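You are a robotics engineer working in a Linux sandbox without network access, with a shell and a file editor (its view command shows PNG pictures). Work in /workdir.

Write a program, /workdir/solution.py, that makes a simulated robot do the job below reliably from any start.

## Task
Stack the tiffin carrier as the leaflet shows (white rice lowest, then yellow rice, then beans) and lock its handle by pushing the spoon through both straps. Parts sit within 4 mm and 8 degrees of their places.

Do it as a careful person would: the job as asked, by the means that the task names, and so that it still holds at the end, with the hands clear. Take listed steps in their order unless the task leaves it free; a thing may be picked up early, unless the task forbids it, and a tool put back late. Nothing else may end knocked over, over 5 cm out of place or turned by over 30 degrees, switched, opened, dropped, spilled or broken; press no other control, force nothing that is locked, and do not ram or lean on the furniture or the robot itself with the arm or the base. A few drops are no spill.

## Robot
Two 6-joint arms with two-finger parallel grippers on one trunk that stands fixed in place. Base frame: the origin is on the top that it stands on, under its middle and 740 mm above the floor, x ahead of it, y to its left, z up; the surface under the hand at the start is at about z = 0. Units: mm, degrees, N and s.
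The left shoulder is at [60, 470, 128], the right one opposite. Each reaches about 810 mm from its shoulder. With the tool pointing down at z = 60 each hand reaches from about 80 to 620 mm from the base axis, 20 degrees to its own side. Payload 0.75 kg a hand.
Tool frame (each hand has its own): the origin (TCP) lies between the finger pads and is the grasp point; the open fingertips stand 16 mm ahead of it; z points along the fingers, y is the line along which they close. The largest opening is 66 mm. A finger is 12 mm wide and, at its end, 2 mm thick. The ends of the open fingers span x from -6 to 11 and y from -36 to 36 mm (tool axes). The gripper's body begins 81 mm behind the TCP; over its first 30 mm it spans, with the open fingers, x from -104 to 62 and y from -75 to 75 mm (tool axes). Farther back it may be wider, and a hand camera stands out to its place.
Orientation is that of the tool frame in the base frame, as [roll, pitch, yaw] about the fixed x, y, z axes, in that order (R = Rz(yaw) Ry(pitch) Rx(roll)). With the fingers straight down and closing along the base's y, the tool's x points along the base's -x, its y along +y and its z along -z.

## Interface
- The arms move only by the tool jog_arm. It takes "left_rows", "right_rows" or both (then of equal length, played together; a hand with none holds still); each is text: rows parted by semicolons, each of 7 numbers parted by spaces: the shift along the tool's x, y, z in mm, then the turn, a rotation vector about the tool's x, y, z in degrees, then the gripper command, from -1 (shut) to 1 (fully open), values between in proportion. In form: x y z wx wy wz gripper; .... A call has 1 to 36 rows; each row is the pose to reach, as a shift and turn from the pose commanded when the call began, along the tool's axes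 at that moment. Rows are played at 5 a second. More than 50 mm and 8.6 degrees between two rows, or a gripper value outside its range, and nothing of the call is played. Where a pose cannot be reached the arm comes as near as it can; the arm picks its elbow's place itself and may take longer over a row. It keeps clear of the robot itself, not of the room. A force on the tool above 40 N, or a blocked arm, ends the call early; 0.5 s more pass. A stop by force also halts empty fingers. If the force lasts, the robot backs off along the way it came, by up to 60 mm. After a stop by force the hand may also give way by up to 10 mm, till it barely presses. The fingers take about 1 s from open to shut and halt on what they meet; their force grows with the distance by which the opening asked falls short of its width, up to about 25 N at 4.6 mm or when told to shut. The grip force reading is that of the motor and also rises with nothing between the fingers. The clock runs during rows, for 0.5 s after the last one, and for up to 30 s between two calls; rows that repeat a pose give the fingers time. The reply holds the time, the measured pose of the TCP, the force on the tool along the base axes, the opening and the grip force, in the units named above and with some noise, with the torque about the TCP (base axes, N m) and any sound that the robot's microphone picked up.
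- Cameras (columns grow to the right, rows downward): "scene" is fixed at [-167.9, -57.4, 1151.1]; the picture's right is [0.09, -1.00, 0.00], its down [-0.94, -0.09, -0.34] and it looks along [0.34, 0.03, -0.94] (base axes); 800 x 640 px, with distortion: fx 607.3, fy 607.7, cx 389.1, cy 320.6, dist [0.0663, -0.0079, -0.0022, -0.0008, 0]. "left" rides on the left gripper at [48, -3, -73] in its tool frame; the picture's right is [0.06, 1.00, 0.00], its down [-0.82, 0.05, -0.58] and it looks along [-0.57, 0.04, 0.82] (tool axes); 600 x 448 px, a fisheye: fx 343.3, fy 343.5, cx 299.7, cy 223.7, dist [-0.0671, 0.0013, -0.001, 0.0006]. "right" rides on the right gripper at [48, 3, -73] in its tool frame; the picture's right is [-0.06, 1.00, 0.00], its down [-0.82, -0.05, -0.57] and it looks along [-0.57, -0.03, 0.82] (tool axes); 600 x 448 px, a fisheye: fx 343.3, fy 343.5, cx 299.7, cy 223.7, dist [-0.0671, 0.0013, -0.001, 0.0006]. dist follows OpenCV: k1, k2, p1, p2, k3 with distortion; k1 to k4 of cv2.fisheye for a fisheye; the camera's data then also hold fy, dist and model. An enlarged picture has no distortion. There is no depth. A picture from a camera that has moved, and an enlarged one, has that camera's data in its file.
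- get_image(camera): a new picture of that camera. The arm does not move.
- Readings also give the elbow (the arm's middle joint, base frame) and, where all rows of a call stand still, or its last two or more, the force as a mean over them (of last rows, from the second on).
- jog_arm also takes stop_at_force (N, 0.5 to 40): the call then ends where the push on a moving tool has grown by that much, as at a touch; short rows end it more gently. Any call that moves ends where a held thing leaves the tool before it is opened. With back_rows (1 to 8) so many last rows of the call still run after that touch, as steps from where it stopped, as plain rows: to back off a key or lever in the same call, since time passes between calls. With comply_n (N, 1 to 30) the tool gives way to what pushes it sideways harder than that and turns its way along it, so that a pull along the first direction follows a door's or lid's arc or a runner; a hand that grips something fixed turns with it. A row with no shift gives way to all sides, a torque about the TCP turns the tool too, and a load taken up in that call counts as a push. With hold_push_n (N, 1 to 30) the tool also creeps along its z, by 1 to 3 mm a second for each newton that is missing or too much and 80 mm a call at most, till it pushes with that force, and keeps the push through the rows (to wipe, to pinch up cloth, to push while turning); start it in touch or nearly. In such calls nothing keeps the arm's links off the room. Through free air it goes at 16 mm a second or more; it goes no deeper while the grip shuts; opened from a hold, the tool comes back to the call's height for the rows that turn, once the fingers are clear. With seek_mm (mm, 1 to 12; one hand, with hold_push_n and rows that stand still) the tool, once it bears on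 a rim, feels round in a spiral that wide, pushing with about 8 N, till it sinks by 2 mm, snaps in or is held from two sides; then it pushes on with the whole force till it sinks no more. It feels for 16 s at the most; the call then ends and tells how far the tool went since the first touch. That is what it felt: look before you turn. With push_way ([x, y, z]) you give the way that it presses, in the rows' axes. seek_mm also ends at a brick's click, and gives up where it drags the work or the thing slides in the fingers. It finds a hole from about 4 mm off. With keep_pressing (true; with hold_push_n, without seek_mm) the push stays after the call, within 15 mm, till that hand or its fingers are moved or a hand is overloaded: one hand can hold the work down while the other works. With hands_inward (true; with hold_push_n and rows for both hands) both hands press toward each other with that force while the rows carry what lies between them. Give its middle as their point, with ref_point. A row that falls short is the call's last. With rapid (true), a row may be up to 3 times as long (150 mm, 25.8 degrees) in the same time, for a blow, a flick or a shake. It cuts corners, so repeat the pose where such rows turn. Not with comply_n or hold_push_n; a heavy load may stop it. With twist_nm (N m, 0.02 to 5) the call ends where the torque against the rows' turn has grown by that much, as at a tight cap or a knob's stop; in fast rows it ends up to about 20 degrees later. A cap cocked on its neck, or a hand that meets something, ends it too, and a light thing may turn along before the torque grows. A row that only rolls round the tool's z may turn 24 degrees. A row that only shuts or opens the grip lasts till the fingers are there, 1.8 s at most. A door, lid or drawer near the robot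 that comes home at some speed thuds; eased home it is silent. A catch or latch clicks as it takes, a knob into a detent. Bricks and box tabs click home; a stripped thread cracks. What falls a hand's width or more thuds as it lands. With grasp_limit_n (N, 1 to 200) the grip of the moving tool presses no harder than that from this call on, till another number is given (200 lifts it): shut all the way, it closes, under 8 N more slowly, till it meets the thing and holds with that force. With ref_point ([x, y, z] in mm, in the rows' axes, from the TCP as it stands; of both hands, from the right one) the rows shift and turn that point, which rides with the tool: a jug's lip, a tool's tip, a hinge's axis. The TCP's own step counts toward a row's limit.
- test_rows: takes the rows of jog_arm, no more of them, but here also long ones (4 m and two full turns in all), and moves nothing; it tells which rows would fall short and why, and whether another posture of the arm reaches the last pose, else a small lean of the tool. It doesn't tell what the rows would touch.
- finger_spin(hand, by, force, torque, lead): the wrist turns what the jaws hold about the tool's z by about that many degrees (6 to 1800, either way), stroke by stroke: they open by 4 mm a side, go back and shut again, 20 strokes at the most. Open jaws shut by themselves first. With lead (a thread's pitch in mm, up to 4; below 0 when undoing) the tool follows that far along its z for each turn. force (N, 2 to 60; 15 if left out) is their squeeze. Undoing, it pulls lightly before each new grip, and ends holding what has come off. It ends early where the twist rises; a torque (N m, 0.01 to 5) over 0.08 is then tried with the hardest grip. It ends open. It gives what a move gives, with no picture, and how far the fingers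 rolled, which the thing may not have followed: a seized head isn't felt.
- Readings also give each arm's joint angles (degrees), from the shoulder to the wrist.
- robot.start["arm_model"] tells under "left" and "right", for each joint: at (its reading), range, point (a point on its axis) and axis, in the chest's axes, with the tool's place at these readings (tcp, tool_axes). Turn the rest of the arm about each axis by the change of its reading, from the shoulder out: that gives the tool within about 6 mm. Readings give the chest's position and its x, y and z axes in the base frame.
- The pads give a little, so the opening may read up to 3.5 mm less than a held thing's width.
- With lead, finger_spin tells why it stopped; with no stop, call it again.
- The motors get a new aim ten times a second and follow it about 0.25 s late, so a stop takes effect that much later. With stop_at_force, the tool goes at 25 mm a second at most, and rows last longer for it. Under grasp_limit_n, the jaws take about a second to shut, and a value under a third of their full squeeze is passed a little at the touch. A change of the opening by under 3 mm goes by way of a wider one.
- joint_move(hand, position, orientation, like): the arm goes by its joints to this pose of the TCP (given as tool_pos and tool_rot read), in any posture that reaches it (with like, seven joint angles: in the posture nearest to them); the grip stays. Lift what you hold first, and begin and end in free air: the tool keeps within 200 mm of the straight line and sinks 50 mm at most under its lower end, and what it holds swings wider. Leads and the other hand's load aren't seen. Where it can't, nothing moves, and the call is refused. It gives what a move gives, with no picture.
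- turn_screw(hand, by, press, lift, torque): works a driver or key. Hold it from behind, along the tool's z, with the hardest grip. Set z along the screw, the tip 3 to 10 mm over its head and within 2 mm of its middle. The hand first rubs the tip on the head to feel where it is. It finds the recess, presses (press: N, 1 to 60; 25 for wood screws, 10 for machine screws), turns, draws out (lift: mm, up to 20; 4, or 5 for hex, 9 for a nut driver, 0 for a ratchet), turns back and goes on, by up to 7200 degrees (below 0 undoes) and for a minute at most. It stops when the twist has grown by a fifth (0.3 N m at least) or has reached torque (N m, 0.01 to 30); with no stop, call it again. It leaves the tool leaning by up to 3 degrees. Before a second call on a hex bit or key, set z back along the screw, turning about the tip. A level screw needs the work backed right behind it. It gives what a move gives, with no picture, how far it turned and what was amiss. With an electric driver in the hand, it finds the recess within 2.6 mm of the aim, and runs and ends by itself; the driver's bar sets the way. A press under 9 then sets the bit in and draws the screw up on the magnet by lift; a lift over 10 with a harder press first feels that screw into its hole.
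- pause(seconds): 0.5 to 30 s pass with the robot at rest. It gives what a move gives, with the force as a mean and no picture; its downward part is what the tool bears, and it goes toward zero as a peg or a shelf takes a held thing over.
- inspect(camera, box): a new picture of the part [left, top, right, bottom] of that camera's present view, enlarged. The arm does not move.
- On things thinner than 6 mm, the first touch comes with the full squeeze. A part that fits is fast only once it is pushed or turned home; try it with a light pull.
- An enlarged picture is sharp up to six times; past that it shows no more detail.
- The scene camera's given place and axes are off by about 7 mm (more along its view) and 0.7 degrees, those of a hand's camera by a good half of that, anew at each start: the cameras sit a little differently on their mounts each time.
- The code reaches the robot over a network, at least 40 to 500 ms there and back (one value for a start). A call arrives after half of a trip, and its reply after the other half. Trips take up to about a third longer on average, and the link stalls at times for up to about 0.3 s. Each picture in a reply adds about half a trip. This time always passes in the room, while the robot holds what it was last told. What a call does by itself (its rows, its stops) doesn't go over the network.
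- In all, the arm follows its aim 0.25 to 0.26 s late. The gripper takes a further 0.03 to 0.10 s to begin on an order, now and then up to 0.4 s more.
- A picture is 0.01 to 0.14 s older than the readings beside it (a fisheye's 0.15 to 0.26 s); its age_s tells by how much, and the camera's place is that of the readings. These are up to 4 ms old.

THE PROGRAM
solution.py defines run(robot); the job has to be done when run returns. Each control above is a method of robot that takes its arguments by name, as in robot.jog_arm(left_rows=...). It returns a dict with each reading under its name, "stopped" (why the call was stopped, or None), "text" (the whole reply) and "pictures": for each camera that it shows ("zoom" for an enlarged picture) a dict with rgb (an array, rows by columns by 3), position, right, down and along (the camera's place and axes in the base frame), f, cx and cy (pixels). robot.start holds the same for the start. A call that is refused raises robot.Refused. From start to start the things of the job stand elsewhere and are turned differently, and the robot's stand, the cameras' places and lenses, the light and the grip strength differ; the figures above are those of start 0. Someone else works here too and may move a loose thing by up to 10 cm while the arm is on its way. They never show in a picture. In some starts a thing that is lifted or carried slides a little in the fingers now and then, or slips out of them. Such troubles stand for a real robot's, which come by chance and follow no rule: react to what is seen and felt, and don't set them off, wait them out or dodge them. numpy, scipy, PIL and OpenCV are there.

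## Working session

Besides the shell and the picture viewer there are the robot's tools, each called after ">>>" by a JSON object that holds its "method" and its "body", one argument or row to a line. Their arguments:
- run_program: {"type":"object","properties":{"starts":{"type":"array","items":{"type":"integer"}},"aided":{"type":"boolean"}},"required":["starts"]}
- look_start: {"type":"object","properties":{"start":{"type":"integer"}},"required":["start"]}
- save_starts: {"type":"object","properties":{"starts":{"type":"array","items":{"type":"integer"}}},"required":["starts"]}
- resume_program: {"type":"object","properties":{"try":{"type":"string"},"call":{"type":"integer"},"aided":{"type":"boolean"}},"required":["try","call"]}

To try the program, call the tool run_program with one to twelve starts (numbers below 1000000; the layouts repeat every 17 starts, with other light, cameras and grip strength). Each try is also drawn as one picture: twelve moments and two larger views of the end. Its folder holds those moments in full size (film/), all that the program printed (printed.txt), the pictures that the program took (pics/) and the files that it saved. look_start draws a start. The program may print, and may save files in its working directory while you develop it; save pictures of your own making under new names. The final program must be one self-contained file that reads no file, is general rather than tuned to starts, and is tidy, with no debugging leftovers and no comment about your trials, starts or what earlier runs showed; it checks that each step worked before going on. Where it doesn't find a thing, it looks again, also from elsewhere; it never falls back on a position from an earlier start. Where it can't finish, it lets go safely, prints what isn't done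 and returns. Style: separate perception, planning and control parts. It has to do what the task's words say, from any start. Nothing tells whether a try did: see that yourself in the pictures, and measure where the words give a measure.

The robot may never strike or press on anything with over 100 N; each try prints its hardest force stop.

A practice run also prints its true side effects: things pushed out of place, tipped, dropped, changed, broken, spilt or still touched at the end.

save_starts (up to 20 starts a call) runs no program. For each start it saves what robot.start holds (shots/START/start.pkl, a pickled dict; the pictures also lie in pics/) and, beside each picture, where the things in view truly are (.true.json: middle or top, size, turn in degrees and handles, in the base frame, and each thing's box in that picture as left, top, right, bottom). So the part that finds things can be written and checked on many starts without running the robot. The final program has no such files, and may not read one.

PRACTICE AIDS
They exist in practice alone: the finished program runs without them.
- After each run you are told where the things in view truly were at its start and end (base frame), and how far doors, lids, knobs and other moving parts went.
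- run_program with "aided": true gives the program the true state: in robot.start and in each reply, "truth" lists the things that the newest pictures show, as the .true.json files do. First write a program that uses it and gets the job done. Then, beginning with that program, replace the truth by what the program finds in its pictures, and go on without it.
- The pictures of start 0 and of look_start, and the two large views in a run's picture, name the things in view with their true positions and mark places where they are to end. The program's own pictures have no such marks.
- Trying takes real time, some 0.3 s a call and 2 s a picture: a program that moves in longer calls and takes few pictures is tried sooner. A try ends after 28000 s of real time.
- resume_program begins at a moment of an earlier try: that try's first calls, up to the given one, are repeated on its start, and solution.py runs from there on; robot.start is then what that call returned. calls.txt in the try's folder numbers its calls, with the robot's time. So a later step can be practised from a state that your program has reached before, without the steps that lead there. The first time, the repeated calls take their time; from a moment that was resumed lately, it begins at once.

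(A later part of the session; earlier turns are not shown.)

```bash
cd /workdir && cat src/80_job.py | head -420
```

```text
# ----------------------------------------------------------------------------
# Control: handling one part
# ----------------------------------------------------------------------------

PUSHED = variance(4, 4, 0.5, 0.8, 0.8, 2.5)       # the carrier, when a part has caught on it
SETTLED = variance(1, 1, 1.5, 1.5, 1.5, 1.5)      # a part, when the fingers let go
SLID = variance(1, 0.3, 1, 0.5, 2, 0.5)           # a part between the pads, in the tool's axes
STRAP_TIPS = box_corners((-STRAP_OUT, STRAP_OUT), (-9, 9), (HOLE_LOW - 5, STRAP_TOP))


class Handling:
    """One hand's dealings with one part, while the other hand watches."""

    ASKEW = variance([0] * 6)                 # how far the part may lie from flat
    LODGED = variance(5, 5, 5, 6, 6, 6)       # how unsure its pose is when it has fallen into the carrier

    def __init__(self, bench, part, hand, spot):
        self.bench, self.room, self.eyes, self.arm = bench, bench.room, bench.eyes, bench.arms[hand]
        self.part, self.name, self.hand, self.watcher = part, part.name, hand, other(hand)
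        self.spot = spot      # where the part can be put back
        self.home = None      # where it is to go, in the frame's axes
        self.start = None     # where it sets out for there
        self.planned = None   # the grip that it was to be taken with

    # Taking it

    def pick(self, transfer):
        tool = transfer.source.pose @ transfer.grip
        grip = self.planned = inverse(self.room.pose(self.name)) @ tool
        self.bench.park(self.watcher)
        self.bench.go(self.hand, tool @ shift(0, 0, -APPROACH), self.part.opening)
        self.room.loosen(self.name, self.ASKEW)
        self.sight(APPROACH)
        self.arm.slide(self.room.pose(self.name) @ grip @ shift(0, 0, -28))
        self.sight(28)
        self.close_on(grip)
        if self.way_out().any():
            self.withdraw()
        else:
            self.arm.lift(LIFT + 8, pace=5)
        self.check_hold()

    def sight(self, back):
        """See the part ahead of the open fingers, or draw back."""
        before = self.room.pose(self.name)
        seen = self.eyes.look(self.hand, [self.name], margin=20, jolts={self.name: MOVED})
        drift = to_step(inverse(before) @ self.room.pose(self.name))
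        if not seen or norm(drift[:3]) > 30 or (abs(drift[5]) > 12 and self.part is not LID):
            self.arm.slide(self.room.tool(self.hand) @ shift(0, 0, back - APPROACH))
            raise Trouble(f"the {self.name} is not where it was")

    def widths(self, grip):
        return self.part.widths

    def close_on(self, grip):
        room, arm, name, hand = self.room, self.arm, self.name, self.hand
        tolerance = np.array([3.0, 2.0, 1.8, 2.0, 3.0, 3.0])
        arm.slide(room.pose(name) @ grip)
        for _ in range(3):
            self.sight(0)
            step = to_step(inverse(room.tool(hand)) @ room.pose(name) @ grip)
            if (np.abs(step) < tolerance).all() or arm.presses:
                break
            arm.nudge(room.tool(hand), step, tolerance)
        arm.ease()
        least, most = self.widths(grip)
        if not least < arm.set_jaws(0) < most:
            arm.set_jaws(self.part.opening)
            arm.slide(room.tool(hand) @ shift(0, 0, -APPROACH))
            raise Trouble(f"the fingers missed the {name}")
        room.hand_over(name, hand)
        room.loosen(name, SETTLED)
        room.loosen((hand, "play"), Room.PLAY / 2)

    # Holding it

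    def grip(self):
        return inverse(self.room.poses[self.name])

    def slid(self, size):
        return about(self.grip() @ shift(0, 0, 8), SLID * size ** 2)

    def holds(self):
        return self.arm.load == self.name and self.room.opening[self.hand] > EMPTY

    def check_hold(self):
        """See how the part lies in the fingers."""
        self.room.loosen(self.name, self.slid(0.2))
        if not (self.holds() and self.eyes.look(self.hand, [self.name], jolts={self.name: self.slid(3)})):
            raise Trouble(f"the {self.name} is not held as it should be")

    def best_site(self, sites):
        return GripPlanner(self.part, obstacles_for(self.room, self.part)).site(self.hand, self.grip(), sites)

    def release(self, back):
        self.room.hand_over(self.name, None)
        self.arm.set_jaws(self.part.opening)
        self.arm.unload()
        self.room.loosen(self.name, SETTLED)
        self.room.loosen((self.hand, "play"), Room.PLAY / 2)
        self.arm.slide(self.room.tool(self.hand) @ shift(0, 0, -back), pace=5)

    def set_down(self, spot):
        """Stand the held part on the table."""
        spot = self.best_site(table_sites(self.part, spot)).pose
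        self.bench.go(self.hand, shift(0, 0, LIFT) @ spot @ self.grip())
        self.check_hold()
        self.arm.slide(shift(0, 0, 10) @ spot @ self.grip(), pace=5)
        self.arm.unload()
        self.arm.slide(shift(0, 0, -4) @ spot @ self.grip(), pace=2.5, touching=True)
        self.arm.ease()
        self.release(APPROACH)
        T = self.room.pose(self.name)
        self.room.put(self.name, shift(*(T - spot)[:2, 3], 0) @ spot, variance(4, 4, 0.5, 1, 0.5, 3))
        self.sight(APPROACH)

    # Steering it by sight, in the frame's axes

    def in_carrier(self):
        return inverse(self.room.pose("frame")) @ self.room.pose(self.name)

    def miss(self, goal, point=np.eye(4)):
        """The step that would bring a point of the part to where it is with the part at its goal."""
        return to_step(inverse(self.in_carrier() @ point) @ goal @ point)

    def move(self, goal, **options):
        self.arm.slide(self.room.pose("frame") @ goal @ self.grip(), **options)

    def focus(self):
        return np.r_[self.room.skin(self.name), apply(self.room.pose("frame"), STRAP_TIPS)]

    def watch(self, own=True):
        """Look at the held part and the straps, with one or both cameras."""
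        room, name = self.room, self.name
        if not self.holds():
            raise Trouble(f"the {name} has left the hand")
        room.loosen(name, self.slid(0.2))
        room.loosen("frame", PUSHED / 20 ** 2)
        names, jolts = [*room.stack()[-1:], "frame", name], {name: self.slid(3), "frame": PUSHED}
        seen = self.eyes.look(self.watcher, names, self.focus(), jolts=jolts)
        if own or name not in seen or "frame" not in seen:
            seen += self.eyes.look(self.hand, names[::-1], self.focus(), jolts=jolts)
        if name not in seen or not set(names[:-1]) & set(seen):
            raise Trouble(f"the {name} and the frame are not both to be seen")

    def steer(self, goal, tolerance, point=np.eye(4), tries=6, own=False):
        """Nudge the part till it is seen at the goal."""
        tolerance = np.array(tolerance, float)
        for attempt in range(tries + 1):
            self.watch(own or attempt == 0)
            step = self.miss(goal, point)
            if (np.abs(step) < tolerance * (1 + attempt / 10)).all():
                return True
            if attempt < tries:
                self.arm.nudge(self.room.pose(self.name) @ point, step, tolerance)
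        return False

    # Bringing it to the carrier

    def post_watcher(self, site):
        """Bring the free hand to where its camera sees the part go in, from beside the straps."""
        frame = self.room.pose("frame")
        sweep = [arm_bodies(self.hand, joints(self.hand, T), self.part.opening) for T in site.tools(self.grip())]
        if self.part is SPOON:
            points = np.concatenate([apply(T, box_corners((SPOON_TIP, -50), (0,), (0,))) for T in site.way])
            height = 0.35
        else:
            points = apply(frame, np.r_[ring(52, STRAP_TOP + 10, 8), ring(52, self.part.seat + 30, 8)])
            height = 0.5
        points = np.r_[points, apply(frame, STRAP_TIPS)]
        options = [(cost + 2.5 * (way @ frame[:3, 0]) ** 2 + 2 * abs(way[2] - height), T) for cost, T, way
                   in viewpoints(self.watcher, apply(frame, (0, 0, 165)), (250, 310, 380, 460), (20, 30, 42, 55))]
        self.bench.look_from(self.watcher, options, points, sweep[0] + sweep[-2],
                             sum(sweep, []) + [(self.part.shape, T) for T in site.way])

    def frame_stands(self, within=25):
        """Whether the watcher sees the frame about where it was."""
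        room = self.room
        before = room.pose("frame")
        seen = self.eyes.look(self.watcher, ["frame", *room.stack()[-1:]], margin=25, jolts={"frame": MOVED})
        return "frame" in seen and norm(to_step(inverse(before) @ room.pose("frame"))) < within

    def line_up(self):
        """Bring the part before the carrier, and the watcher beside it."""
        for _ in range(4):
            site = self.best_site(carrier_sites(self.part, self.room.pose("frame")))
            self.home, self.start = (inverse(self.room.pose("frame")) @ T for T in (site.pose, site.way[0]))
            self.post_watcher(site)
            if self.frame_stands():
                self.check_hold()
                post = self.room.tool(self.watcher)
                self.bench.go(self.hand, self.room.pose("frame") @ self.start @ self.grip())
                if not alike(post, self.room.tool(self.watcher)):
                    self.post_watcher(site)
                if self.frame_stands():
                    return
            self.bench.search("frame")
        raise Trouble("the frame does not stay in its place")

    def insert(self):
        self.line_up()
        self.enter()
        self.seat()
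        self.settle()

    def settle(self):
        """Let go of the part, and take it anew till it is seen to stay in its place."""
        for _ in range(4):
            grip = self.regrip()
            if self.arm.load:
                self.release(BACK_OFF)
            if self.in_place():
                return self.rise()
            self.close_on(grip)
            self.seat()
        raise Trouble(f"the {self.name} does not come to its place")

    def in_place(self):
        """Look at the part that was let go in the carrier. If it sits well, it goes with the frame."""
        room, name = self.room, self.name
        seen = sum((self.eyes.look(hand, ["frame", *room.stack()[-1:], name], self.focus(),
                                   jolts={name: SETTLED * 4, "frame": PUSHED}) for hand in (self.watcher, self.hand)), [])
        if name not in seen:
            raise Trouble(f"the {name} is not to be seen in the carrier")
        if self.part is LID and self.bench.finder.beans_show(self.watcher):
            raise Trouble("the lid does not cover the beans")
        if self.sits():
            room.hand_over(name, "frame")
        return name in room.stack()

    def rise(self):
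        self.arm.lift(max(STRAP_TOP + 25 - self.room.tool(self.hand)[2, 3], 15), pace=10)

    # After trouble

    def withdraw(self):
        """Draw the held part out of the carrier by strides, but let go of it if the carrier comes along."""
        room, way = self.room, self.way_out()
        strides = [shift(*way * share) for share in np.linspace(0, 1, int(norm(way) / 30) + 2)]
        self.post_watcher(Site([room.pose("frame") @ stride @ self.in_carrier() for stride in strides[::-1]], BACK_OFF))
        self.frame_stands()
        T = self.in_carrier()
        for stride in strides[1:]:
            tool = room.tool(self.hand)
            self.move(stride @ T, pace=5)
            if stride is not strides[-1] and not self.frame_stands(8):
                self.arm.slide(tool, pace=5)
                self.release(BACK_OFF)
                raise Trouble(f"the {self.name} catches in the carrier")

    def recover(self):
        """Get the hand clear and the part standing where it is known to be."""
        room, name = self.room, self.name
        if self.holds():
            if self.way_out().any():
                self.withdraw()
            return self.set_down(self.spot)
        if self.arm.load:
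            self.release(BACK_OFF)
        self.rise()
        T = room.pose(name)
        if norm(self.in_carrier()[:2, 3]) < 190 and T[2, 3] > 1:
            guesses = [(name, room.pose("frame") @ guess) for guess in self.lodgings()]
            if any(self.bench.finder.identify(hand, guesses, self.LODGED) for hand in (self.watcher, self.hand)):
                with contextlib.suppress(Trouble):
                    return self.in_place()
        room.put(name, standing(*T[:2, 3], heading(T[:3, 0])), MOVED)
        self.bench.search(name)

    def abandon(self):
        """Let go of the part on the table, or else on whatever is below it."""
        if self.holds():
            with contextlib.suppress(Trouble):
                self.recover()
        if self.holds():
            with contextlib.suppress(Trouble):
                drop = self.room.skin(self.name)[:, 2].min()
                self.arm.slide(shift(0, 0, -drop) @ self.room.tool(self.hand), pace=5, touching=True, stop_at_force=10)
            self.release(BACK_OFF)
        self.rise()


class Threading(Handling):
    """A tier, the lid or the handle goes down between and over the straps."""

    def at(self, z):
        return shift(0, 0, z - self.part.seat) @ self.home

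    def tolerance(self, across, along, height, tilt, yaw):
        """For the lid any turn will do, and its axes are not those of the straps."""
        return (across, across, height, tilt, tilt, 90) if self.part is LID else (across, along, height, 1.3 * tilt, tilt, yaw)

    def enter(self):
        entry, seat = self.part.entry, self.part.seat
        self.steer(self.at(STRAP_TOP + 9), self.tolerance(1.5, 3, 3.5, 1.5, 2.7))
        for _ in range(6):
            self.move(self.at(entry + 5), pace=4)
            self.steer(self.at(entry + 5), self.tolerance(0.9, 1.8, 2.5, 1.5, 1.8), shift(0, 0, STRAP_TOP - entry))
            self.move(self.at(entry - 13), pace=3, touching=True)
            self.watch()
            if apply(self.in_carrier(), ring(56, 0))[:, 2].max() < entry - 4:
                break
        else:
            for hand in HANDS:
                self.room.loosen((hand, "offset"), Room.OFFSET)
            raise Trouble(f"the {self.name} does not go over the straps")
        for z in np.linspace(entry - 13, seat + 8, int((entry - seat + 20) / 42) + 1)[1:-1]:
            self.move(self.at(z), pace=5)
            self.steer(self.at(z), self.tolerance(1.5, 1.5, 5, 2, 2.7), tries=2)

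    def seat(self):
        seat = self.part.seat
        for _ in range(3):
            self.move(self.at(seat + 8), pace=5)
            self.steer(self.at(seat + 8), self.tolerance(1.2, 1.2, 4, 2, 2.7), tries=3)
            self.arm.unload()
            self.move(self.at(seat - 3), pace=2.5, touching=True)
            self.watch()
            if self.in_carrier()[2, 3] < seat + 2.5:
                return

    def regrip(self):
        return self.grip()

    def sits(self):
        T = self.in_carrier()
        return norm(T[:2, 3]) < 3.5 and abs(T[2, 3] - self.part.seat) < 1.8 and tilt_of(T) < 2

    def way_out(self):
        place = self.in_carrier()[:3, 3]
        return (STRAP_TOP + 18 - place[2]) * Z * (norm(place[:2]) < 40 and place[2] < STRAP_TOP + 10)

    def lodgings(self):
        """Where the part may have come to rest in the carrier."""
        return [shift(0, 0, z) for z in np.arange(self.part.seat, STRAP_TOP + 5, 10)]


class Locking(Handling):
    """The spoon, held by its stem, goes through the holes of both straps, and is pushed home by its bowl."""

    ASKEW = variance(0, 0, 4, 1.5, 2, 0)
    LODGED = variance(8, 2.5, 2, 2, 4, 2)
    TIP = shift(SPOON_TIP, 0, 0)
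    STRIDE, END = 28.0, SPOON_TIP + SPOON_HOME

    def at(self, x, above=0.0):
        """The spoon's pose with its tip that far before the carrier's axis."""
        share = (x - self.END) / (SPOON_WAIT - self.END)
        return shift(0, 0, above) @ self.home @ from_step(share * to_step(inverse(self.home) @ self.start))

    def tip(self):
        """The tip, from the middle of the line through both holes."""
        return apply(shift(SPOON_HOME, 0, 0) @ inverse(self.home) @ self.in_carrier(), self.TIP[:3, 3])

    def on_line(self, across, above):
        return (np.abs(self.tip()[1:]) < (across, above)).all()

    def widths(self, grip):
        return BOWL_WIDTHS if apply(grip, FINGERTIP)[0] > (SPOON_STEM + SPOON_BOWL) / 2 else self.part.widths

    def focus(self):
        skin = self.room.skin(self.name)
        return np.r_[skin[SPOON.shape.skin[:, 0] < 0], apply(self.room.pose("frame"), STRAP_TIPS)]

    def push(self, x, pace=3):
        """Move the tip on to x, and tell whether it got there with the carrier standing still."""
        top = apply(self.room.pose("frame"), (0, 0, HOLE_LOW))
        self.move(self.at(x), pace=pace)
        self.watch()
        return self.tip()[0] < x + 5 and norm(apply(self.room.pose("frame"), (0, 0, HOLE_LOW)) - top) < 3.5

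    def aim(self, x, above=0.0, tries=5):
        return self.steer(self.at(x, above), (2.2, 1.5, 0.9 + above / 4, 6, 0.9, 1.2), self.TIP, tries, own=True)

    def mount_ledge(self):
        """Bring the tip from well above onto the end of the handle's plate, which lies before the first hole."""
        self.move(self.at(PLATE_END + 7, 4), pace=4)
        self.aim(PLATE_END + 7, 4)
        self.move(self.at(STRAP_OUT + 5, 4), pace=3)

    def pierce(self, face):
        """Bring the tip through the strap whose near side is at x = face."""
        for _ in range(8):
            if self.tip()[0] > PLATE_END or (face > 0 and self.tip()[2] < -3.5):
                self.mount_ledge()
            elif (self.aim(face + 4) or self.on_line(2.8, 2.3)) and self.push(face - 9) and self.on_line(5, 4):
                return
            else:
                self.move(self.at(face + 5, 1), pace=3)
            self.watch()
        raise Trouble("the spoon does not go through the strap")

    def advance(self, x):
        """Slide the spoon on through the holes that it is in, a stride at a time."""
        for _ in range(10):
            goal = max(self.tip()[0] - self.STRIDE, x)
            if not self.push(goal, pace=4):
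                self.aim(self.tip()[0] + 8, tries=3)
            elif goal == x:
                return
        raise Trouble("the spoon sticks")

    def enter(self):
        self.watch()
        self.pierce(STRAP_OUT)
        self.advance(-STRAP_IN + 8)
        self.pierce(-STRAP_IN)

    def seat(self):
        if apply(self.grip(), FINGERTIP)[0] + SPOON_HOME > FINGER_STOP:
            self.advance(self.END)
            self.steer(self.at(self.END, -1), (1.2, 3, 3, 8, 3, 3))

    def regrip(self):
        return shift(*((SPOON_BOWL, 0, -8) - apply(self.planned, FINGERTIP))) @ self.planned

    def sits(self):
        return any((np.abs(self.miss(turn(Z, a) @ shift(SPOON_HOME, 0, SPOON.seat))) < (3, 3.5, 3.5, 15, 4, 4)).all()
                   for a in (0, 180))
```

```bash
cd /workdir && sed -n 420,520p src/80_job.py; cat src/75_bench.py src/70_arm.py
```

```text
    def way_out(self):
        T = self.in_carrier()
        middle = apply(inverse(T), (0, 0, HOLE_LOW + 4))
        depth = middle[0] + PLATE_END - SPOON_TIP
        return T[:3, 0] * (depth + 16) * (depth > -10 and abs(middle[1]) < 20 and T[2, 3] > HOLE_LOW - 40)

    def lodgings(self):
        """The spoon may lie on the plate where it was, or hang from the plate's end."""
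        T = self.in_carrier()
        level = standing(*T[:2, 3], heading(T[:3, 0]), SPOON.seat)
        edge = turn(Z, heading(T[:3, 0])) @ shift(PLATE_END, 0, HOLE_LOW)
        return [edge @ turn(Y, angle) @ inverse(edge) @ level for angle in range(0, 57, 8)]

    def recover(self):
        """A spoon that is through both straps stays there, and is taken anew by its bowl."""
        if self.home is not None and self.tip()[0] < -STRAP_OUT and self.on_line(8, 8):
            lying = self.home @ shift(self.tip()[0] - self.END, 0, -2)
            if self.arm.load:
                self.release(BACK_OFF)
            self.frame_stands()
            lying = self.room.pose("frame") @ lying
            self.arm.slide(lying @ self.regrip() @ shift(0, 0, -45), pace=5)
            if self.bench.finder.identify(self.hand, [(self.name, lying)], self.LODGED):
                return self.settle()
        return super().recover()


# ----------------------------------------------------------------------------
# Control: the job
# ----------------------------------------------------------------------------

def obstacles_for(room, part):
    return room.things(but=[part.name] + ["block"] * (part is SPOON))


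def add_part(bench, part):
    """Bring one part from the table into the carrier, by way of another spot if need be."""
    room, handling, failed = bench.room, None, []
    spot = room.pose(part.name)
    for _ in range(12):
        try:
            if handling:
                handling.recover()
            handling = None
            if part.name not in room.stack():
                T = room.pose(part.name)
                if T[2, 3] < 30 and tilt_of(T) < 4:
                    spot = T
                transfer, last = GripPlanner(part, obstacles_for(room, part), failed).next_transfer(
                    table_sites(part, T), carrier_sites(part, room.pose("frame")))
                failed.append(transfer)
                handling = (Locking if part is SPOON else Threading)(bench, part, transfer.hand, spot)
                handling.pick(transfer)
                handling.insert() if last else handling.set_down(transfer.target.pose)
                handling = None
                failed.pop()
        except Trouble as trouble:
            print(f"Trouble with the {part.name}: {trouble}")
        if part.name in room.stack():
            return
    if handling:
        handling.abandon()
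    raise Trouble(f"the {part.name} could not be brought into the carrier")


def run(robot):
    bench = Bench(robot)
    try:
        for hand in HANDS:
            bench.eyes.calibrate(hand)
        bench.survey(set(SHAPES) - {"block"})
        for part in PARTS:
            add_part(bench, part)
    except Trouble as trouble:
        print("Giving up:", trouble)
    for hand in HANDS:
        with contextlib.suppress(Trouble):
            bench.park(hand)
    missing = [part.name for part in PARTS if part.name not in bench.room.stack()]
    print("Not in the carrier: " + ", ".join(missing) if missing else "The carrier is stacked and locked.")
# ----------------------------------------------------------------------------
# Control: getting about and looking round
# ----------------------------------------------------------------------------

SURVEY_ROUNDS = [(230, 290, -15, (0, 25, 50, 75, 100)), (300, 300, 0, (-15, 12, 37, 62, 87)),
                 (170, 280, -25, (110, 85, 60, 35, 10, -15))]


def hovering(hand, bearing, radius=230.0, height=290.0, lean=0.0):
    """Tool pose at a bearing from the shoulder, counted toward the other arm."""
    yaw = bearing if hand == "right" else -bearing
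    return grasp(SHOULDERS[hand] * [1, 1, 0] + apply(turn(Z, yaw), (radius, 0, height)), yaw, lean)


class Bench:
    """The two arms and their eyes."""

    def __init__(self, robot):
        self.room = Room(robot.start)
        self.eyes = Eyes(robot, self.room)
        self.finder = Finder(self.room, self.eyes)
        self.arms = {hand: Arm(robot, self.room, hand) for hand in HANDS}

    def free_hands(self):
        return [hand for hand in HANDS if not self.arms[hand].load]

    def go(self, hand, T, opening=66, insist=True):
        """Bring a hand to a pose. If need be, the other arm makes way for it."""
        arm = self.arms[hand]
        if not arm.load:
            arm.jaws = opening / 33 - 1
        try:
            arm.travel(T, self.room.things(but=[arm.load]) + self.room.arm(other(hand)))
        except NoWay:
            if not (insist and self.park(other(hand), insist=False)):
                raise
            self.go(hand, T, opening, insist=False)

    def park(self, hand, insist=True):
        """Send a free hand home, and tell whether it had to move."""
        home = hovering(hand, 0)
        away = hand in self.free_hands() and norm(self.room.tool(hand)[:3, 3] - home[:3, 3]) > 40
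        if away:
            self.go(hand, home, insist=insist)
        return away

    def look_from(self, hand, options, points, blockers=(), obstacles=()):
        """Bring a hand to the best of some (cost, tool pose) for seeing the points."""
        room = self.room
        obstacles = [*obstacles, *room.things(), *room.arm(other(hand))]
        blockers = [*blockers, *room.arm(other(hand))]
        for _ in range(4):
            T = best_viewpoint(hand, room.mount[hand], self.eyes.lens[hand], options, points, blockers, obstacles)
            with contextlib.suppress(NoWay):
                return self.go(hand, T)
            options = [option for option in options if norm(option[1][:3, 3] - T[:3, 3]) > 120]
        raise NoWay(f"the {hand} hand finds no way to a place to look from")

    def survey(self, wanted):
        """Look over the whole table, from one round of places after another, till all are found."""
        for radius, height, lean, bearings in SURVEY_ROUNDS:
            for hand in self.free_hands():
                for bearing in bearings:
                    if not wanted:
                        return
                    with contextlib.suppress(Trouble):
                        self.park(other(hand))
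                        self.go(hand, hovering(hand, bearing, radius, height, lean))
                        self.finder.scan(hand, wanted)
            if "leaflet" in wanted and self.finder.place_leaflet():
                wanted.remove("leaflet")
        if wanted - {"leaflet"}:
            raise Trouble("not found: " + ", ".join(sorted(wanted)))

    def search(self, name):
        """Find a thing afresh: first round where it was, then everywhere."""
        wanted, place = {name}, self.room.pose(name)[:3, 3] * [1, 1, 0]
        for hand in sorted(self.free_hands(), key=lambda hand: norm(self.room.tool(hand)[:3, 3] - place)):
            if wanted:
                with contextlib.suppress(Trouble):
                    self.park(other(hand))
                    options = [(cost - 3 * way[2], T) for cost, T, way in viewpoints(hand, place, (400, 470), (45, 60, 75, 85))
                               if T[2, 3] > STRAP_TOP + 70]
                    self.look_from(hand, options, place + np.r_[ring(150, 0), ring(70, 50)])
                    self.finder.scan(hand, wanted)
        self.survey(wanted)


# ----------------------------------------------------------------------------
# Control: moving an arm
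# ----------------------------------------------------------------------------

class Arm:
    """Moves one arm to true poses, allowing for its sag, friction and reading errors."""

    SLACK = np.array([0.23, 0.5, 0.28, 0.14, 0.12, 0.22])    # how far a joint trails its command
    JITTER = np.array([0.1, 0.2, 0.15, 0.1, 0.1, 0.15])      # how unsure a small move of a joint is
    PRESS = 11.0                                             # more upward force than friction feigns

    def __init__(self, robot, room, hand):
        self.robot, self.room, self.hand = robot, room, hand
        self.jaws = 1.0
        self.sag, self.bare_sag, self.slack = np.zeros(6), np.zeros(6), np.zeros(6)
        self.hangs_free, self.presses = False, False
        self._resume(robot.start)

    def _resume(self, reply):
        """Make the commanded pose known again by commanding the present one."""
        hand = self.hand
        self.command = read_pose(reply, hand)
        with contextlib.suppress(self.robot.Refused):
            self.room.read_reply(self.robot.joint_move(
                hand=hand, position=reply[hand + "_tool_pos"], orientation=reply[hand + "_tool_rot"],
                like=reply[hand + "_joint angles"]))

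    @property
    def load(self):
        return next((name for name, hand in self.room.holder.items() if hand == self.hand), None)

    def _play(self, commands, **options):
        steps = (to_step(inverse(self.command) @ T) for T in commands)
        rows = ";".join(" ".join(f"{v:.3f}" for v in (*step, self.jaws)) for step in steps)
        try:
            reply = self.robot.jog_arm(**{self.hand + "_rows": rows}, **options)
        except self.robot.Refused as refusal:
            self.hangs_free = False
            raise Trouble(f"a move of the {self.hand} arm was refused: {refusal}") from refusal
        self.command = commands[-1]
        self.room.read_reply(reply)
        self.presses = reply[self.hand + "_wrist_force"][2] > self.PRESS
        self.hangs_free &= not (self.presses or reply["stopped"])
        if reply["stopped"]:
            self._resume(reply)
            raise Trouble(f"the {self.hand} arm was stopped: {reply['stopped']}")

    def follow(self, path, touching=False, **options):
        """Go through true joint angles, one set a row."""
        room, hand = self.room, self.hand
        if self.hangs_free:
            self.sag = joints(hand, self.command) - room.q[hand] - self.slack
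            if not self.load:
                self.bare_sag = self.sag
        last, commands = room.joints(hand), []
        error = last - room.q[hand]
        for q in path:
            self.slack = np.clip(self.slack + 10 * (q - last), -self.SLACK, self.SLACK)
            commands.append(tool_pose(hand, q - error + self.sag + self.slack))
            last = q
        self.hangs_free = not touching
        self._play(commands + commands[-1:], **options)

    def unload(self):
        """From now on, do not make up for the weight of what is held."""
        self.sag, self.hangs_free = self.bare_sag, False

    def slide(self, goal, pace=8.0, touching=False, **options):
        """Go straight to a tool pose, by `pace` mm a row."""
        start = self.room.tool(self.hand)
        step = to_step(inverse(start) @ goal)
        count = min(int(max(norm(step[:3]), 4 * norm(step[3:])) / pace) + 1, 34)
        path = [joints(self.hand, start @ from_step(step * t)) for t in np.arange(1, count + 1) / count]
        if min(map(joint_margin, path)) < min(joint_margin(path[0]) - 2, -9):
            raise Trouble(f"the {self.hand} arm does not reach")
        self.follow(path, touching, **options)

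    def ease(self):
        """Stop pressing on what is below the hand."""
        if self.presses:
            self.slide(shift(0, 0, 0.5) @ self.room.tool(self.hand), touching=True)

    def lift(self, height, pace):
        """Go straight up by so much, or as far as the arm gets."""
        tool = self.room.tool(self.hand)
        least = min(joint_margin(self.room.joints(self.hand)), 0) - 4
        for up in np.arange(height, 0, -5):
            if joint_margin(joints(self.hand, shift(0, 0, up) @ tool)) > least:
                return self.slide(shift(0, 0, up) @ tool, pace)

    def nudge(self, point, step, tolerance):
        """Shift a frame that rides with the tool by a small step, with the joints that do it most surely."""
        q = self.room.joints(self.hand)
        rates = carry_step(inverse(point)) @ joint_steps(self.hand, q) / tolerance[:, None]
        wanted, unsure = step / tolerance, np.square(rates * self.JITTER).sum(0)
        options = []
        for used in itertools.product((0, 1), repeat=6):
            change = np.linalg.solve((rates * used).T @ (rates * used) + 0.02 * np.eye(6), (rates * used).T @ wanted)
            options.append((norm(rates @ change - wanted) ** 2 + unsure @ used, change))
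        change = min(options[1:], key=lambda option: option[0])[1]
        count = int(np.abs(change * JOINT_LEVERS).max() / 8) + 2
        self.follow([q + change * t for t in np.arange(1, count + 1) / count])

    def travel(self, goal, obstacles):
        """Go to a tool pose by a free route."""
        room, hand = self.room, self.hand
        held = (SHAPES[self.load], room.poses[self.load]) if self.load else None
        planner = RoutePlanner(hand, room.opening[hand], obstacles, held)
        pace = 26 if held else 38
        for stop in planner.route(room.joints(hand), joints(hand, goal)):
            start = room.joints(hand)
            shares = np.linspace(0, 1, 41)
            tools = [tool_pose(hand, planner.between(start, stop, share)) for share in shares]
            steps = np.array([to_step(inverse(a) @ b) for a, b in zip(tools, tools[1:])])
            effort = np.r_[0, np.cumsum(np.maximum(np.linalg.norm(steps[:, :3], axis=1),
                                                   5.5 * np.linalg.norm(steps[:, 3:], axis=1)))]
            pieces = int(effort[-1] / (17 * pace)) + 1
            count = int(1.57 * effort[-1] / pieces / pace) + 2
            eased = (1 - np.cos(np.pi * np.arange(1, count + 1) / count)) / 2
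            for piece in range(pieces):
                along = np.interp((piece + eased) / pieces * effort[-1], effort, shares)
                self.follow([planner.between(start, stop, share) for share in along])

    def set_jaws(self, opening):
        """Open to a width, or shut for a width of 0, and return the width reached."""
        self.jaws, self.hangs_free = opening / 33 - 1, False
        self._play([self.command] * 4)
        return self.room.opening[self.hand]
```

```bash
cd /workdir && cat src/50_find.py src/40_room.py
```

```text
# ----------------------------------------------------------------------------
# Perception: finding things
# ----------------------------------------------------------------------------

TABLE, YELLOW, GREEN, WOOD, PLAIN, UNKNOWN = range(6)
CELL = 5.0
GRID = np.stack(np.meshgrid(np.arange(-100, 800, CELL), np.arange(-720, 721, CELL), indexing="ij"), -1)
ON_TABLE = variance(40, 40, 0.3, 0.15, 0.15, 30)
ON_BLOCK = shift(0, 0, 26)
LOOP_TURNS = range(0, 180, 12)


class View:
    """A wide picture sorted into colours, which are judged against the table's."""

    def __init__(self, hand, picture, q):
        self.hand, self.picture, self.q = hand, picture, q
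        r, g, b = np.log(cv2.GaussianBlur(picture.rgb, (0, 0), 1.2).astype(np.float32) + 12).transpose(2, 0, 1)
        blue, green, light = b - r, g - (r + b) / 2, (r + g + b) / 3
        table = blue > min(0.15, np.percentile(blue, 90))
        blue, light = blue - np.median(blue[table]), light - np.median(light[table])
        self.colours = np.select([(green > 0.15) & (blue < -1.15), green > 0.15, blue < -0.85, blue > -0.22, light > -0.65],
                                 [YELLOW, GREEN, WOOD, TABLE, PLAIN], UNKNOWN)

    def at(self, points):
        """The colours seen at points in the camera's frame."""
        pixels = self.picture.project(points)
        column, row = np.moveaxis(np.clip(pixels + 0.5, 0, self.picture.size - 1).astype(int), -1, 0)
        in_view = self.picture.shows(pixels) & (np.linalg.norm(points, axis=-1) < 800)
        return np.where(in_view, self.colours[row, column], UNKNOWN)

    def layer(self, room, z):
        """The colours seen over the cells of the grid at a height."""
        camera = tool_pose(self.hand, self.q + room.offset[self.hand]) @ room.mount[self.hand]
        return self.at(apply(inverse(camera), np.dstack([GRID, np.full(GRID.shape[:2], z)])))


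class Marks:
    """Groups of points on and round a standing thing, with the colour that each should show.

    `rest` is the thing's pose over the spot that it stands on, `yaws` are the
    turns in which the colours are tried, and `turns` those that only its edges tell.
    """

    def __init__(self, name, groups, yaws=(0,), turns=(0,), rest=np.eye(4)):
        self.name, self.groups, self.yaws, self.turns, self.rest = name, groups, yaws, turns, rest
        self.middle = groups[0][0].mean(0)

    def on_carrier(self, height):
        """The frame, as it looks with this thing uppermost in it."""
        groups = [(points + height * Z, colour) for points, colour in self.groups]
        return Marks("frame", groups, self.yaws, LOOP_TURNS if len(self.yaws) == 1 else (0,))

    def matches(self, room, views, least):
        """The (score, spot) of the places that show these colours. Table in one view is table."""
        pad, (rows, columns) = 60, GRID.shape[:2]
        tallies = {}
        for points, colour in self.groups:
            for z in set(points[:, 2]):
                layer = np.min([view.layer(room, z) for view in views], 0)
                tally = np.array([layer == colour, layer != UNKNOWN], np.int16)
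                tallies[z, colour] = np.pad(tally, ((0, 0), (pad, pad), (pad, pad)))
        scores = np.ones((len(self.yaws), rows, columns), np.float32)
        for score, yaw in zip(scores, self.yaws):
            for points, colour in self.groups:
                cells = (apply(turn(Z, yaw), points)[:, :2] / CELL).round().astype(int) + pad
                hits, known = sum(tallies[z, colour][:, i:i + rows, j:j + columns]
                                  for (i, j), z in zip(cells, points[:, 2]))
                score *= hits / np.maximum(known, 0.8 * len(points))
            score[:] = cv2.GaussianBlur(score, (0, 0), 0.6)
        best = scores.max(0)
        peaks = np.argwhere((best > least) & (best == cv2.dilate(best, np.ones((25, 25)))))
        return [(best[i, j], standing(*GRID[i, j], self.yaws[scores[:, i, j].argmax()])) for i, j in peaks]


def disc_marks(name, colour, inner, outer, z, turns=LOOP_TURNS):
    inside = np.r_[ring(inner, z, 16), ring(inner / 2, z, 8)]
    return Marks(name, [(inside, colour), (ring(outer, z, 24), TABLE)], turns=turns)


def spoon_marks(rest, *more):
    z = round(rest[2, 3])
    stem = box_corners(np.arange(-85, 60, 12), (0,), (z,))
    bowl = ring(1, 0, 8) * (12, 7, 0) + (SPOON_BOWL, 0, z)
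    around = np.r_[box_corners((-90, -78), (-12, 12), (z,)), box_corners((80, 95), (-23, 23), (z,)),
                   box_corners((-110, 110), (0,), (z,))]
    return Marks("spoon", [(np.r_[stem, bowl], PLAIN), (around, TABLE), *more], range(0, 360, 4), rest=rest)


MARKS = [
    disc_marks("frame", PLAIN, 49, 66, 3),
    disc_marks("white rice", PLAIN, 44, 61, 58),
    disc_marks("yellow rice", YELLOW, 32, 64, 48),
    disc_marks("beans", GREEN, 32, 64, 40),
    disc_marks("lid", PLAIN, 45, 61, 6, turns=(0,)),
    Marks("handle", [(box_corners(np.linspace(-60, 60, 9), (-11, 0, 11), (3,)), PLAIN),
                     (np.r_[box_corners(np.linspace(-66, 66, 7), (-25, 25), (3,)),
                            box_corners((-75, 75), (-12, 0, 12), (3,))], TABLE)], range(0, 180, 6)),
    spoon_marks(ON_BLOCK, (box_corners(np.linspace(-30, 45, 6), (-17, 17), (14,)), WOOD)),
    spoon_marks(SPOON.rest, (box_corners(np.linspace(-60, 45, 8), (-14, 14), (5,)), TABLE)),
]
LEAFLET_MARKS = Marks("leaflet", [(box_corners(np.linspace(-202, 202, 9), (-89, -40), (0,)), PLAIN),
                                  (box_corners(np.linspace(-200, 200, 11), (-106,), (0,)), TABLE),
                                  (box_corners((-221, 221), (-90, -75, -60), (0,)), TABLE)], range(-120, -59, 2))


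class Finder:
    """Spots things by their colours in a wide picture and makes sure of them by their edges."""

    LIKELY, SURE, SAME_SIGHT = 0.68, 0.55, 0.11
    SPOTTED = np.diag([1 / 6 ** 2, 1 / 6 ** 2, 0, 0, 0, 1 / 5 ** 2])

    def __init__(self, room, eyes):
        self.room, self.eyes = room, eyes
        self.views = []

    def _marks(self, names):
        stacked = [marks.on_carrier(self.room.poses[marks.name][2, 3]) for marks in MARKS[:-2]
                   if marks.name in self.room.stack()]
        return [marks for marks in (stacked[-1:] or MARKS[:1]) + MARKS[1:] if marks.name in names]

    def _sight(self, hand, marks, spot):
        return unit(apply(inverse(self.room.camera(hand)) @ spot, marks.middle))

    def scan(self, hand, wanted):
        """Look for the wanted things in a hand's present view, and strike out those that are found."""
        room, tried = self.room, []
        view = View(hand, self.eyes.wide(hand), room.q[hand])
        self.views.append(view)
        while wanted and len(tried) < 8:
            known = self._marks(set(room.poses) - set(room.holder) - wanted)
            taken = tried + [self._sight(hand, marks, room.pose(marks.name) @ inverse(marks.rest)) for marks in known]
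            spotted = [(score, self._sight(hand, marks, spot), marks, spot) for marks in self._marks(wanted)
                       for score, spot in marks.matches(room, [view], self.LIKELY)]
            spotted = [s for s in spotted if all(norm(s[1] - sight) > self.SAME_SIGHT for sight in taken)]
            if not spotted:
                break
            tried.append(max(spotted, key=lambda s: s[0])[1])
            guesses = [(marks.name, spot @ turn(Z, a) @ marks.rest) for _, sight, marks, spot in spotted
                       for a in marks.turns if norm(sight - tried[-1]) < self.SAME_SIGHT]
            wanted.discard(self.identify(hand, guesses, ON_TABLE, self.SPOTTED))
        self._take_bearing(hand, set(room.poses) - set(room.holder) - wanted - {"block", "leaflet"})

    def _take_bearing(self, hand, names):
        """Look again at the known thing in plain view whose place is least sure, which trues the arm."""
        room, doubts = self.room, {}
        for name in sorted(names):
            middle = apply(inverse(room.camera(hand)), room.pose(name)[:3, 3])
            if norm(middle) < 560 and abs(unit(middle)[0]) < (0.2 if middle[1] > -0.2 * middle[2] else 0.45) \
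                    and abs(unit(middle)[1]) < 0.45:
                doubts[name] = np.trace(room.spread(hand, name)[:3, :3])
        if doubts and max(doubts.values()) > 5 ** 2:
            name = max(doubts, key=doubts.get)
            self.eyes.look(hand, [name], margin=40, jolts={name: MOVED})

    def identify(self, hand, guesses, spread, sighted=0):
        """Tell by the edges which of the (name, pose) is there, if any, and enter it in the room.

        `sighted` is what is known beyond the spread about its pose in this very view, as an inverse covariance.
        """
        picture = self.eyes.zoom(hand, np.concatenate([apply(T, SHAPES[name].skin) for name, T in guesses]), 12)
        best = (self.SURE, None)
        for name, T in guesses if picture else []:
            trial = copy.deepcopy(self.room)
            trial.put(name, T, spread)
            fit = trial.fit(hand, name, picture, np.linalg.inv(np.linalg.inv(trial.spread(hand, name)) + sighted))
            if fit.quality > best[0] and fit.count > 0.3 * len(SHAPES[name].points):
                best = (fit.quality, name, T, fit)
        if best[1]:
            _, name, T, fit = best
            self.room.put(name, T, spread)
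            self.room.update(hand, name, fit)
            if name == "spoon" and np.isclose(T[2, 3], ON_BLOCK[2, 3]):
                self.room.put("block", self.room.pose(name) @ inverse(ON_BLOCK) @ shift(7, 0, 0), 0)
        return best[1]

    def beans_show(self, hand):
        """Whether a hand's camera sees green in the beans' tier."""
        room = self.room
        view = View(hand, self.eyes.wide(hand), room.q[hand])
        points = apply(room.pose("beans"), np.r_[ring(30, 40), ring(15, 40)])
        return (view.at(apply(inverse(room.camera(hand)), points)) == GREEN).mean() > 0.25

    def place_leaflet(self):
        """Enter the leaflet, which is only in the way, where all views so far show it. Tell whether that is sure."""
        score, T = max(LEAFLET_MARKS.matches(self.room, self.views, 0.4), key=lambda match: match[0], default=(0, None))
        if score:
            self.room.put("leaflet", T, 0)
        return score > self.LIKELY
# ----------------------------------------------------------------------------
# Perception: the state of the room
# ----------------------------------------------------------------------------

def variance(*sigmas):
    return np.diag(np.square(np.ravel(sigmas)))


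def about(T, spread):
    """A covariance of steps in frame T, as one of steps in T's parent."""
    return carry_step(T) @ spread @ carry_step(T).T


def read_pose(reply, hand):
    rotation = Rotation.from_euler("xyz", reply[hand + "_tool_rot"], degrees=True)
    return pose(rotation.as_matrix(), reply[hand + "_tool_pos"])


MOVED = variance(12, 12, 0, 0, 0, 8)      # a thing shoved along the table


class Room:
    """Kalman filter over the poses of the things and the errors of the arms.

    Each arm's true joints differ from their readings by a fixed offset and a
    play that changes with posture, and its camera sits off its given mount.
    A thing's pose is kept in the base frame, or in what carries it: a hand or the frame.
    """

    OFFSET = variance(1.2, 1.2, 1.2, 2.0, 2.0, 4.0)
    PLAY = variance(0.4, 0.4, 0.4, 0.6, 0.6, 0.8)
    MOUNT = variance(4.0, 4.0, 4.0, 0.5, 0.5, 0.5)
    FIT_FLOOR = variance(0.25, 0.25, 0.25, 0.2, 0.2, 0.2)

    def __init__(self, start):
        keys = [(hand, kind) for hand in HANDS for kind in ("offset", "play", "mount")] + list(SHAPES)
        self.slot = {key: slice(6 * i, 6 * i + 6) for i, key in enumerate(keys)}
        self.cov = np.zeros((6 * len(keys),) * 2)
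        self.poses, self.holder = {}, {}
        self.q, self.offset, self.play, self.mount, self.given_mount, self.opening = {}, {}, {}, {}, {}, {}
        for hand in HANDS:
            tool = read_pose(start, hand)
            self.q[hand], self.offset[hand], self.play[hand] = joints(hand, tool), np.zeros(6), np.zeros(6)
            self.mount[hand] = self.given_mount[hand] = inverse(tool) @ Picture(start["pictures"][hand]).given_pose
            self.opening[hand] = start[hand + "_grip_width"]
            for kind, spread in (("offset", self.OFFSET), ("play", self.PLAY), ("mount", self.MOUNT)):
                self.loosen((hand, kind), spread)

    def loosen(self, key, spread):
        self.cov[self.slot[key], self.slot[key]] += spread

    def read(self, hand, tool):
        """Take a new reading of a tool's pose."""
        q = joints(hand, tool)
        moved, self.q[hand] = np.abs(q - self.q[hand]), q
        keep, slot = np.exp(-norm(moved) / 80), self.slot[hand, "play"]
        self.play[hand] = self.play[hand] * keep
        self.cov[slot] *= keep
        self.cov[:, slot] *= keep
        self.loosen((hand, "play"), self.PLAY * (1 - keep ** 2) + variance(np.minimum(moved, 0.3) / 2))

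    def read_reply(self, reply):
        for hand in HANDS:
            self.read(hand, read_pose(reply, hand))
            self.opening[hand] = max(reply[hand + "_grip_width"], 0)

    def joints(self, hand):
        return self.q[hand] + self.offset[hand] + self.play[hand]

    def tool(self, hand):
        return tool_pose(hand, self.joints(hand))

    def camera(self, hand):
        return self.tool(hand) @ self.mount[hand]

    def pose(self, name):
        if name in HANDS:
            return self.tool(name)
        return self.pose(self.holder[name]) @ self.poses[name] if name in self.holder else self.poses[name]

    def body(self, name):
        """Shape and pose of a thing, or of the fingers of a hand."""
        return (finger_shape(round(self.opening[name])) if name in HANDS else SHAPES[name]), self.pose(name)

    def skin(self, name):
        return apply(self.pose(name), SHAPES[name].skin)

    def stack(self):
        """The parts that ride in the frame, the lowest first."""
        return [part.name for part in PARTS if self.holder.get(part.name) == "frame"]

    def things(self, but=()):
        return [self.body(name) for name in self.poses if name not in but] + [(STAND, np.eye(4))]

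    def arm(self, hand):
        return arm_bodies(hand, self.joints(hand), self.opening[hand])

    def _rates(self, name):
        """How the state's errors move a thing or a hand, as a step in the base frame."""
        rates = self._rates(self.holder[name]) if name in self.holder else np.zeros((6, len(self.cov)))
        if name in HANDS:
            rates[:, self.slot[name, "offset"]] = joint_steps(name, self.joints(name))
            rates[:, self.slot[name, "play"]] = rates[:, self.slot[name, "offset"]]
        else:
            rates[:, self.slot[name]] = carry_step(self.pose(name))
        return rates

    def _seen_rates(self, hand, name):
        rates = self._rates(name) - self._rates(hand)
        rates[:, self.slot[hand, "mount"]] -= carry_step(self.camera(hand))
        return carry_step(inverse(self.pose(name))) @ rates

    def spread(self, hand, name):
        """Covariance of a thing's pose as a hand's camera should see it."""
        H = self._seen_rates(hand, name)
        return H @ self.cov @ H.T

    def _blockers(self, hand, name):
        """What may hide a thing from a hand's camera, in that camera's frame."""
        bodies = [(*body, 0.6) for body in self.things(but=(name, "leaflet", "block"))]
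        bodies += [(*body, 3.0) for body in self.arm(other(hand))]
        if name != hand:
            bodies.append((*self.body(hand), 1.5))
        back = inverse(self.camera(hand))
        shape, T = self.body(name)
        middle, radius = apply(back @ T, (shape.low + shape.high) / 2), norm(shape.high - shape.low) / 2
        near = []
        for shape, T, margin in bodies:
            centre = apply(back @ T, (shape.low + shape.high) / 2)
            nearest = middle * np.clip(centre @ middle / (middle @ middle), 0, 1)
            if norm(centre - nearest) < radius + norm(shape.high - shape.low) / 2:
                near.append((shape, back @ T, margin))
        return near

    def fit(self, hand, name, picture, spread):
        """Fit a thing in a hand's picture, within a spread round where it is believed to be."""
        shape, T = self.body(name)
        spread = spread + variance([0.4] * 3 + [0.3] * 3)
        return Fit([picture], shape, inverse(self.camera(hand)) @ T, spread, self._blockers(hand, name))

    def update(self, hand, name, fit):
        """Take in where a hand's camera has seen a thing."""
        soften = np.linalg.inv(np.eye(6) + fit.information @ about(shift(*fit.points.mean(0)), self.FIT_FLOOR))
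        information, pull = soften @ fit.information, soften @ fit.pull
        applied = np.zeros(len(self.cov))
        for _ in range(3):
            H = self._seen_rates(hand, name)
            gain = self.cov @ H.T @ np.linalg.inv(np.eye(6) + information @ H @ self.cov @ H.T)
            miss = to_step(inverse(self.pose(name)) @ self.camera(hand) @ fit.T) + H @ applied
            total = gain @ (information @ miss + pull)
            self._correct(total - applied)
            applied = total
        self.cov -= gain @ information @ H @ self.cov
        self.cov = (self.cov + self.cov.T) / 2

    def _correct(self, change):
        for hand in HANDS:
            self.offset[hand] = self.offset[hand] + change[self.slot[hand, "offset"]]
            self.play[hand] = self.play[hand] + change[self.slot[hand, "play"]]
            self.mount[hand] = self.mount[hand] @ from_step(change[self.slot[hand, "mount"]])
        for name in self.poses:
            self.poses[name] = self.poses[name] @ from_step(change[self.slot[name]])

    def put(self, name, T, spread):
        """Start afresh with a thing that stands at T."""
        self.forget(name)
        self.poses[name] = T
        self.loosen(name, spread)

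    def forget(self, name):
        self.poses.pop(name, None)
        self.holder.pop(name, None)
        self.cov[self.slot[name]] = 0
        self.cov[:, self.slot[name]] = 0

    def hand_over(self, name, holder):
        """From now on a thing goes with a hand, with the frame or with nothing."""
        T = self.pose(name)
        F = np.eye(len(self.cov))
        F[self.slot[name]] = carry_step(inverse(T)) @ (self._rates(name) - (self._rates(holder) if holder else 0))
        self.cov = F @ self.cov @ F.T
        self.holder.pop(name, None)
        self.poses[name] = inverse(self.pose(holder)) @ T if holder else T
        if holder:
            self.holder[name] = holder


class Eyes:
    """Takes pictures with the hand cameras and keeps the room up to date with them."""

    GOOD_FIT, UNLIKELY = 0.42, 4.2

    def __init__(self, robot, room):
        self.robot, self.room = robot, room
        self.lens = {hand: Picture(robot.start["pictures"][hand]) for hand in HANDS}

    def _taken(self, hand, data):
        picture = Picture(data)
        self.room.read(hand, picture.given_pose @ inverse(self.room.given_mount[hand]))
        return picture

    def wide(self, hand):
        return self._taken(hand, self.robot.get_image(camera=hand)["pictures"][hand])

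    def zoom(self, hand, points, margin):
        """An enlarged picture round the points, or None if they are out of view."""
        lens = self.lens[hand]
        seen = apply(inverse(self.room.camera(hand)), points)
        pixels = lens.project(seen)
        inside = lens.shows(pixels, -40)
        if inside.mean() < 0.2:
            return None
        pad = margin * lens.focal[0] / np.linalg.norm(seen[inside], axis=1).mean()
        low, high = pixels[inside].min(0) - pad, pixels[inside].max(0) + pad
        middle, half = (low + high) / 2, np.maximum((high - low) / 2, 45)
        low, high = np.clip(middle - half, 0, lens.size - 41), np.clip(middle + half, 40, lens.size - 1)
        box = [int(v) for v in (*low, *high)]
        return self._taken(hand, self.robot.inspect(camera=hand, box=box)["pictures"]["zoom"])

    def measure(self, hand, name, picture, jolts=()):
        """Update a thing from a picture. `jolts` tells how far things may have been knocked since."""
        room = self.room
        fit = room.fit(hand, name, picture, room.spread(hand, name))
        knocked = next((key for key in (name, room.holder.get(name)) if key in jolts), None)
        unlikely = fit.surprise > self.UNLIKELY
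        if knocked and (unlikely or fit.quality < self.GOOD_FIT + 0.25):
            trial = copy.deepcopy(room)
            trial.loosen(knocked, jolts[knocked])
            wider = trial.fit(hand, name, picture, trial.spread(hand, name))
            if wider.quality > max(fit.quality + (-0.05 if unlikely else 0.08), self.GOOD_FIT):
                room.loosen(knocked, jolts[knocked])
                fit = wider
        if fit.quality < self.GOOD_FIT or fit.count < 40:
            return False
        room.update(hand, name, fit)
        return True

    def look(self, hand, names, focus=None, margin=12.0, jolts=()):
        """Zoom in on the focus points, or else on the first thing, and return the things that were seen."""
        picture = focus is not None and self.zoom(hand, focus, margin) or self.zoom(hand, self.room.skin(names[0]), margin)
        return [name for name in names if picture and self.measure(hand, name, picture, jolts)]

    def calibrate(self, hand):
        """Find where the camera sits from its view of the open fingertips."""
        picture = self._taken(hand, self.robot.inspect(camera=hand, box=[150, 70, 450, 370])["pictures"]["zoom"])
        return self.measure(hand, hand, picture)
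```

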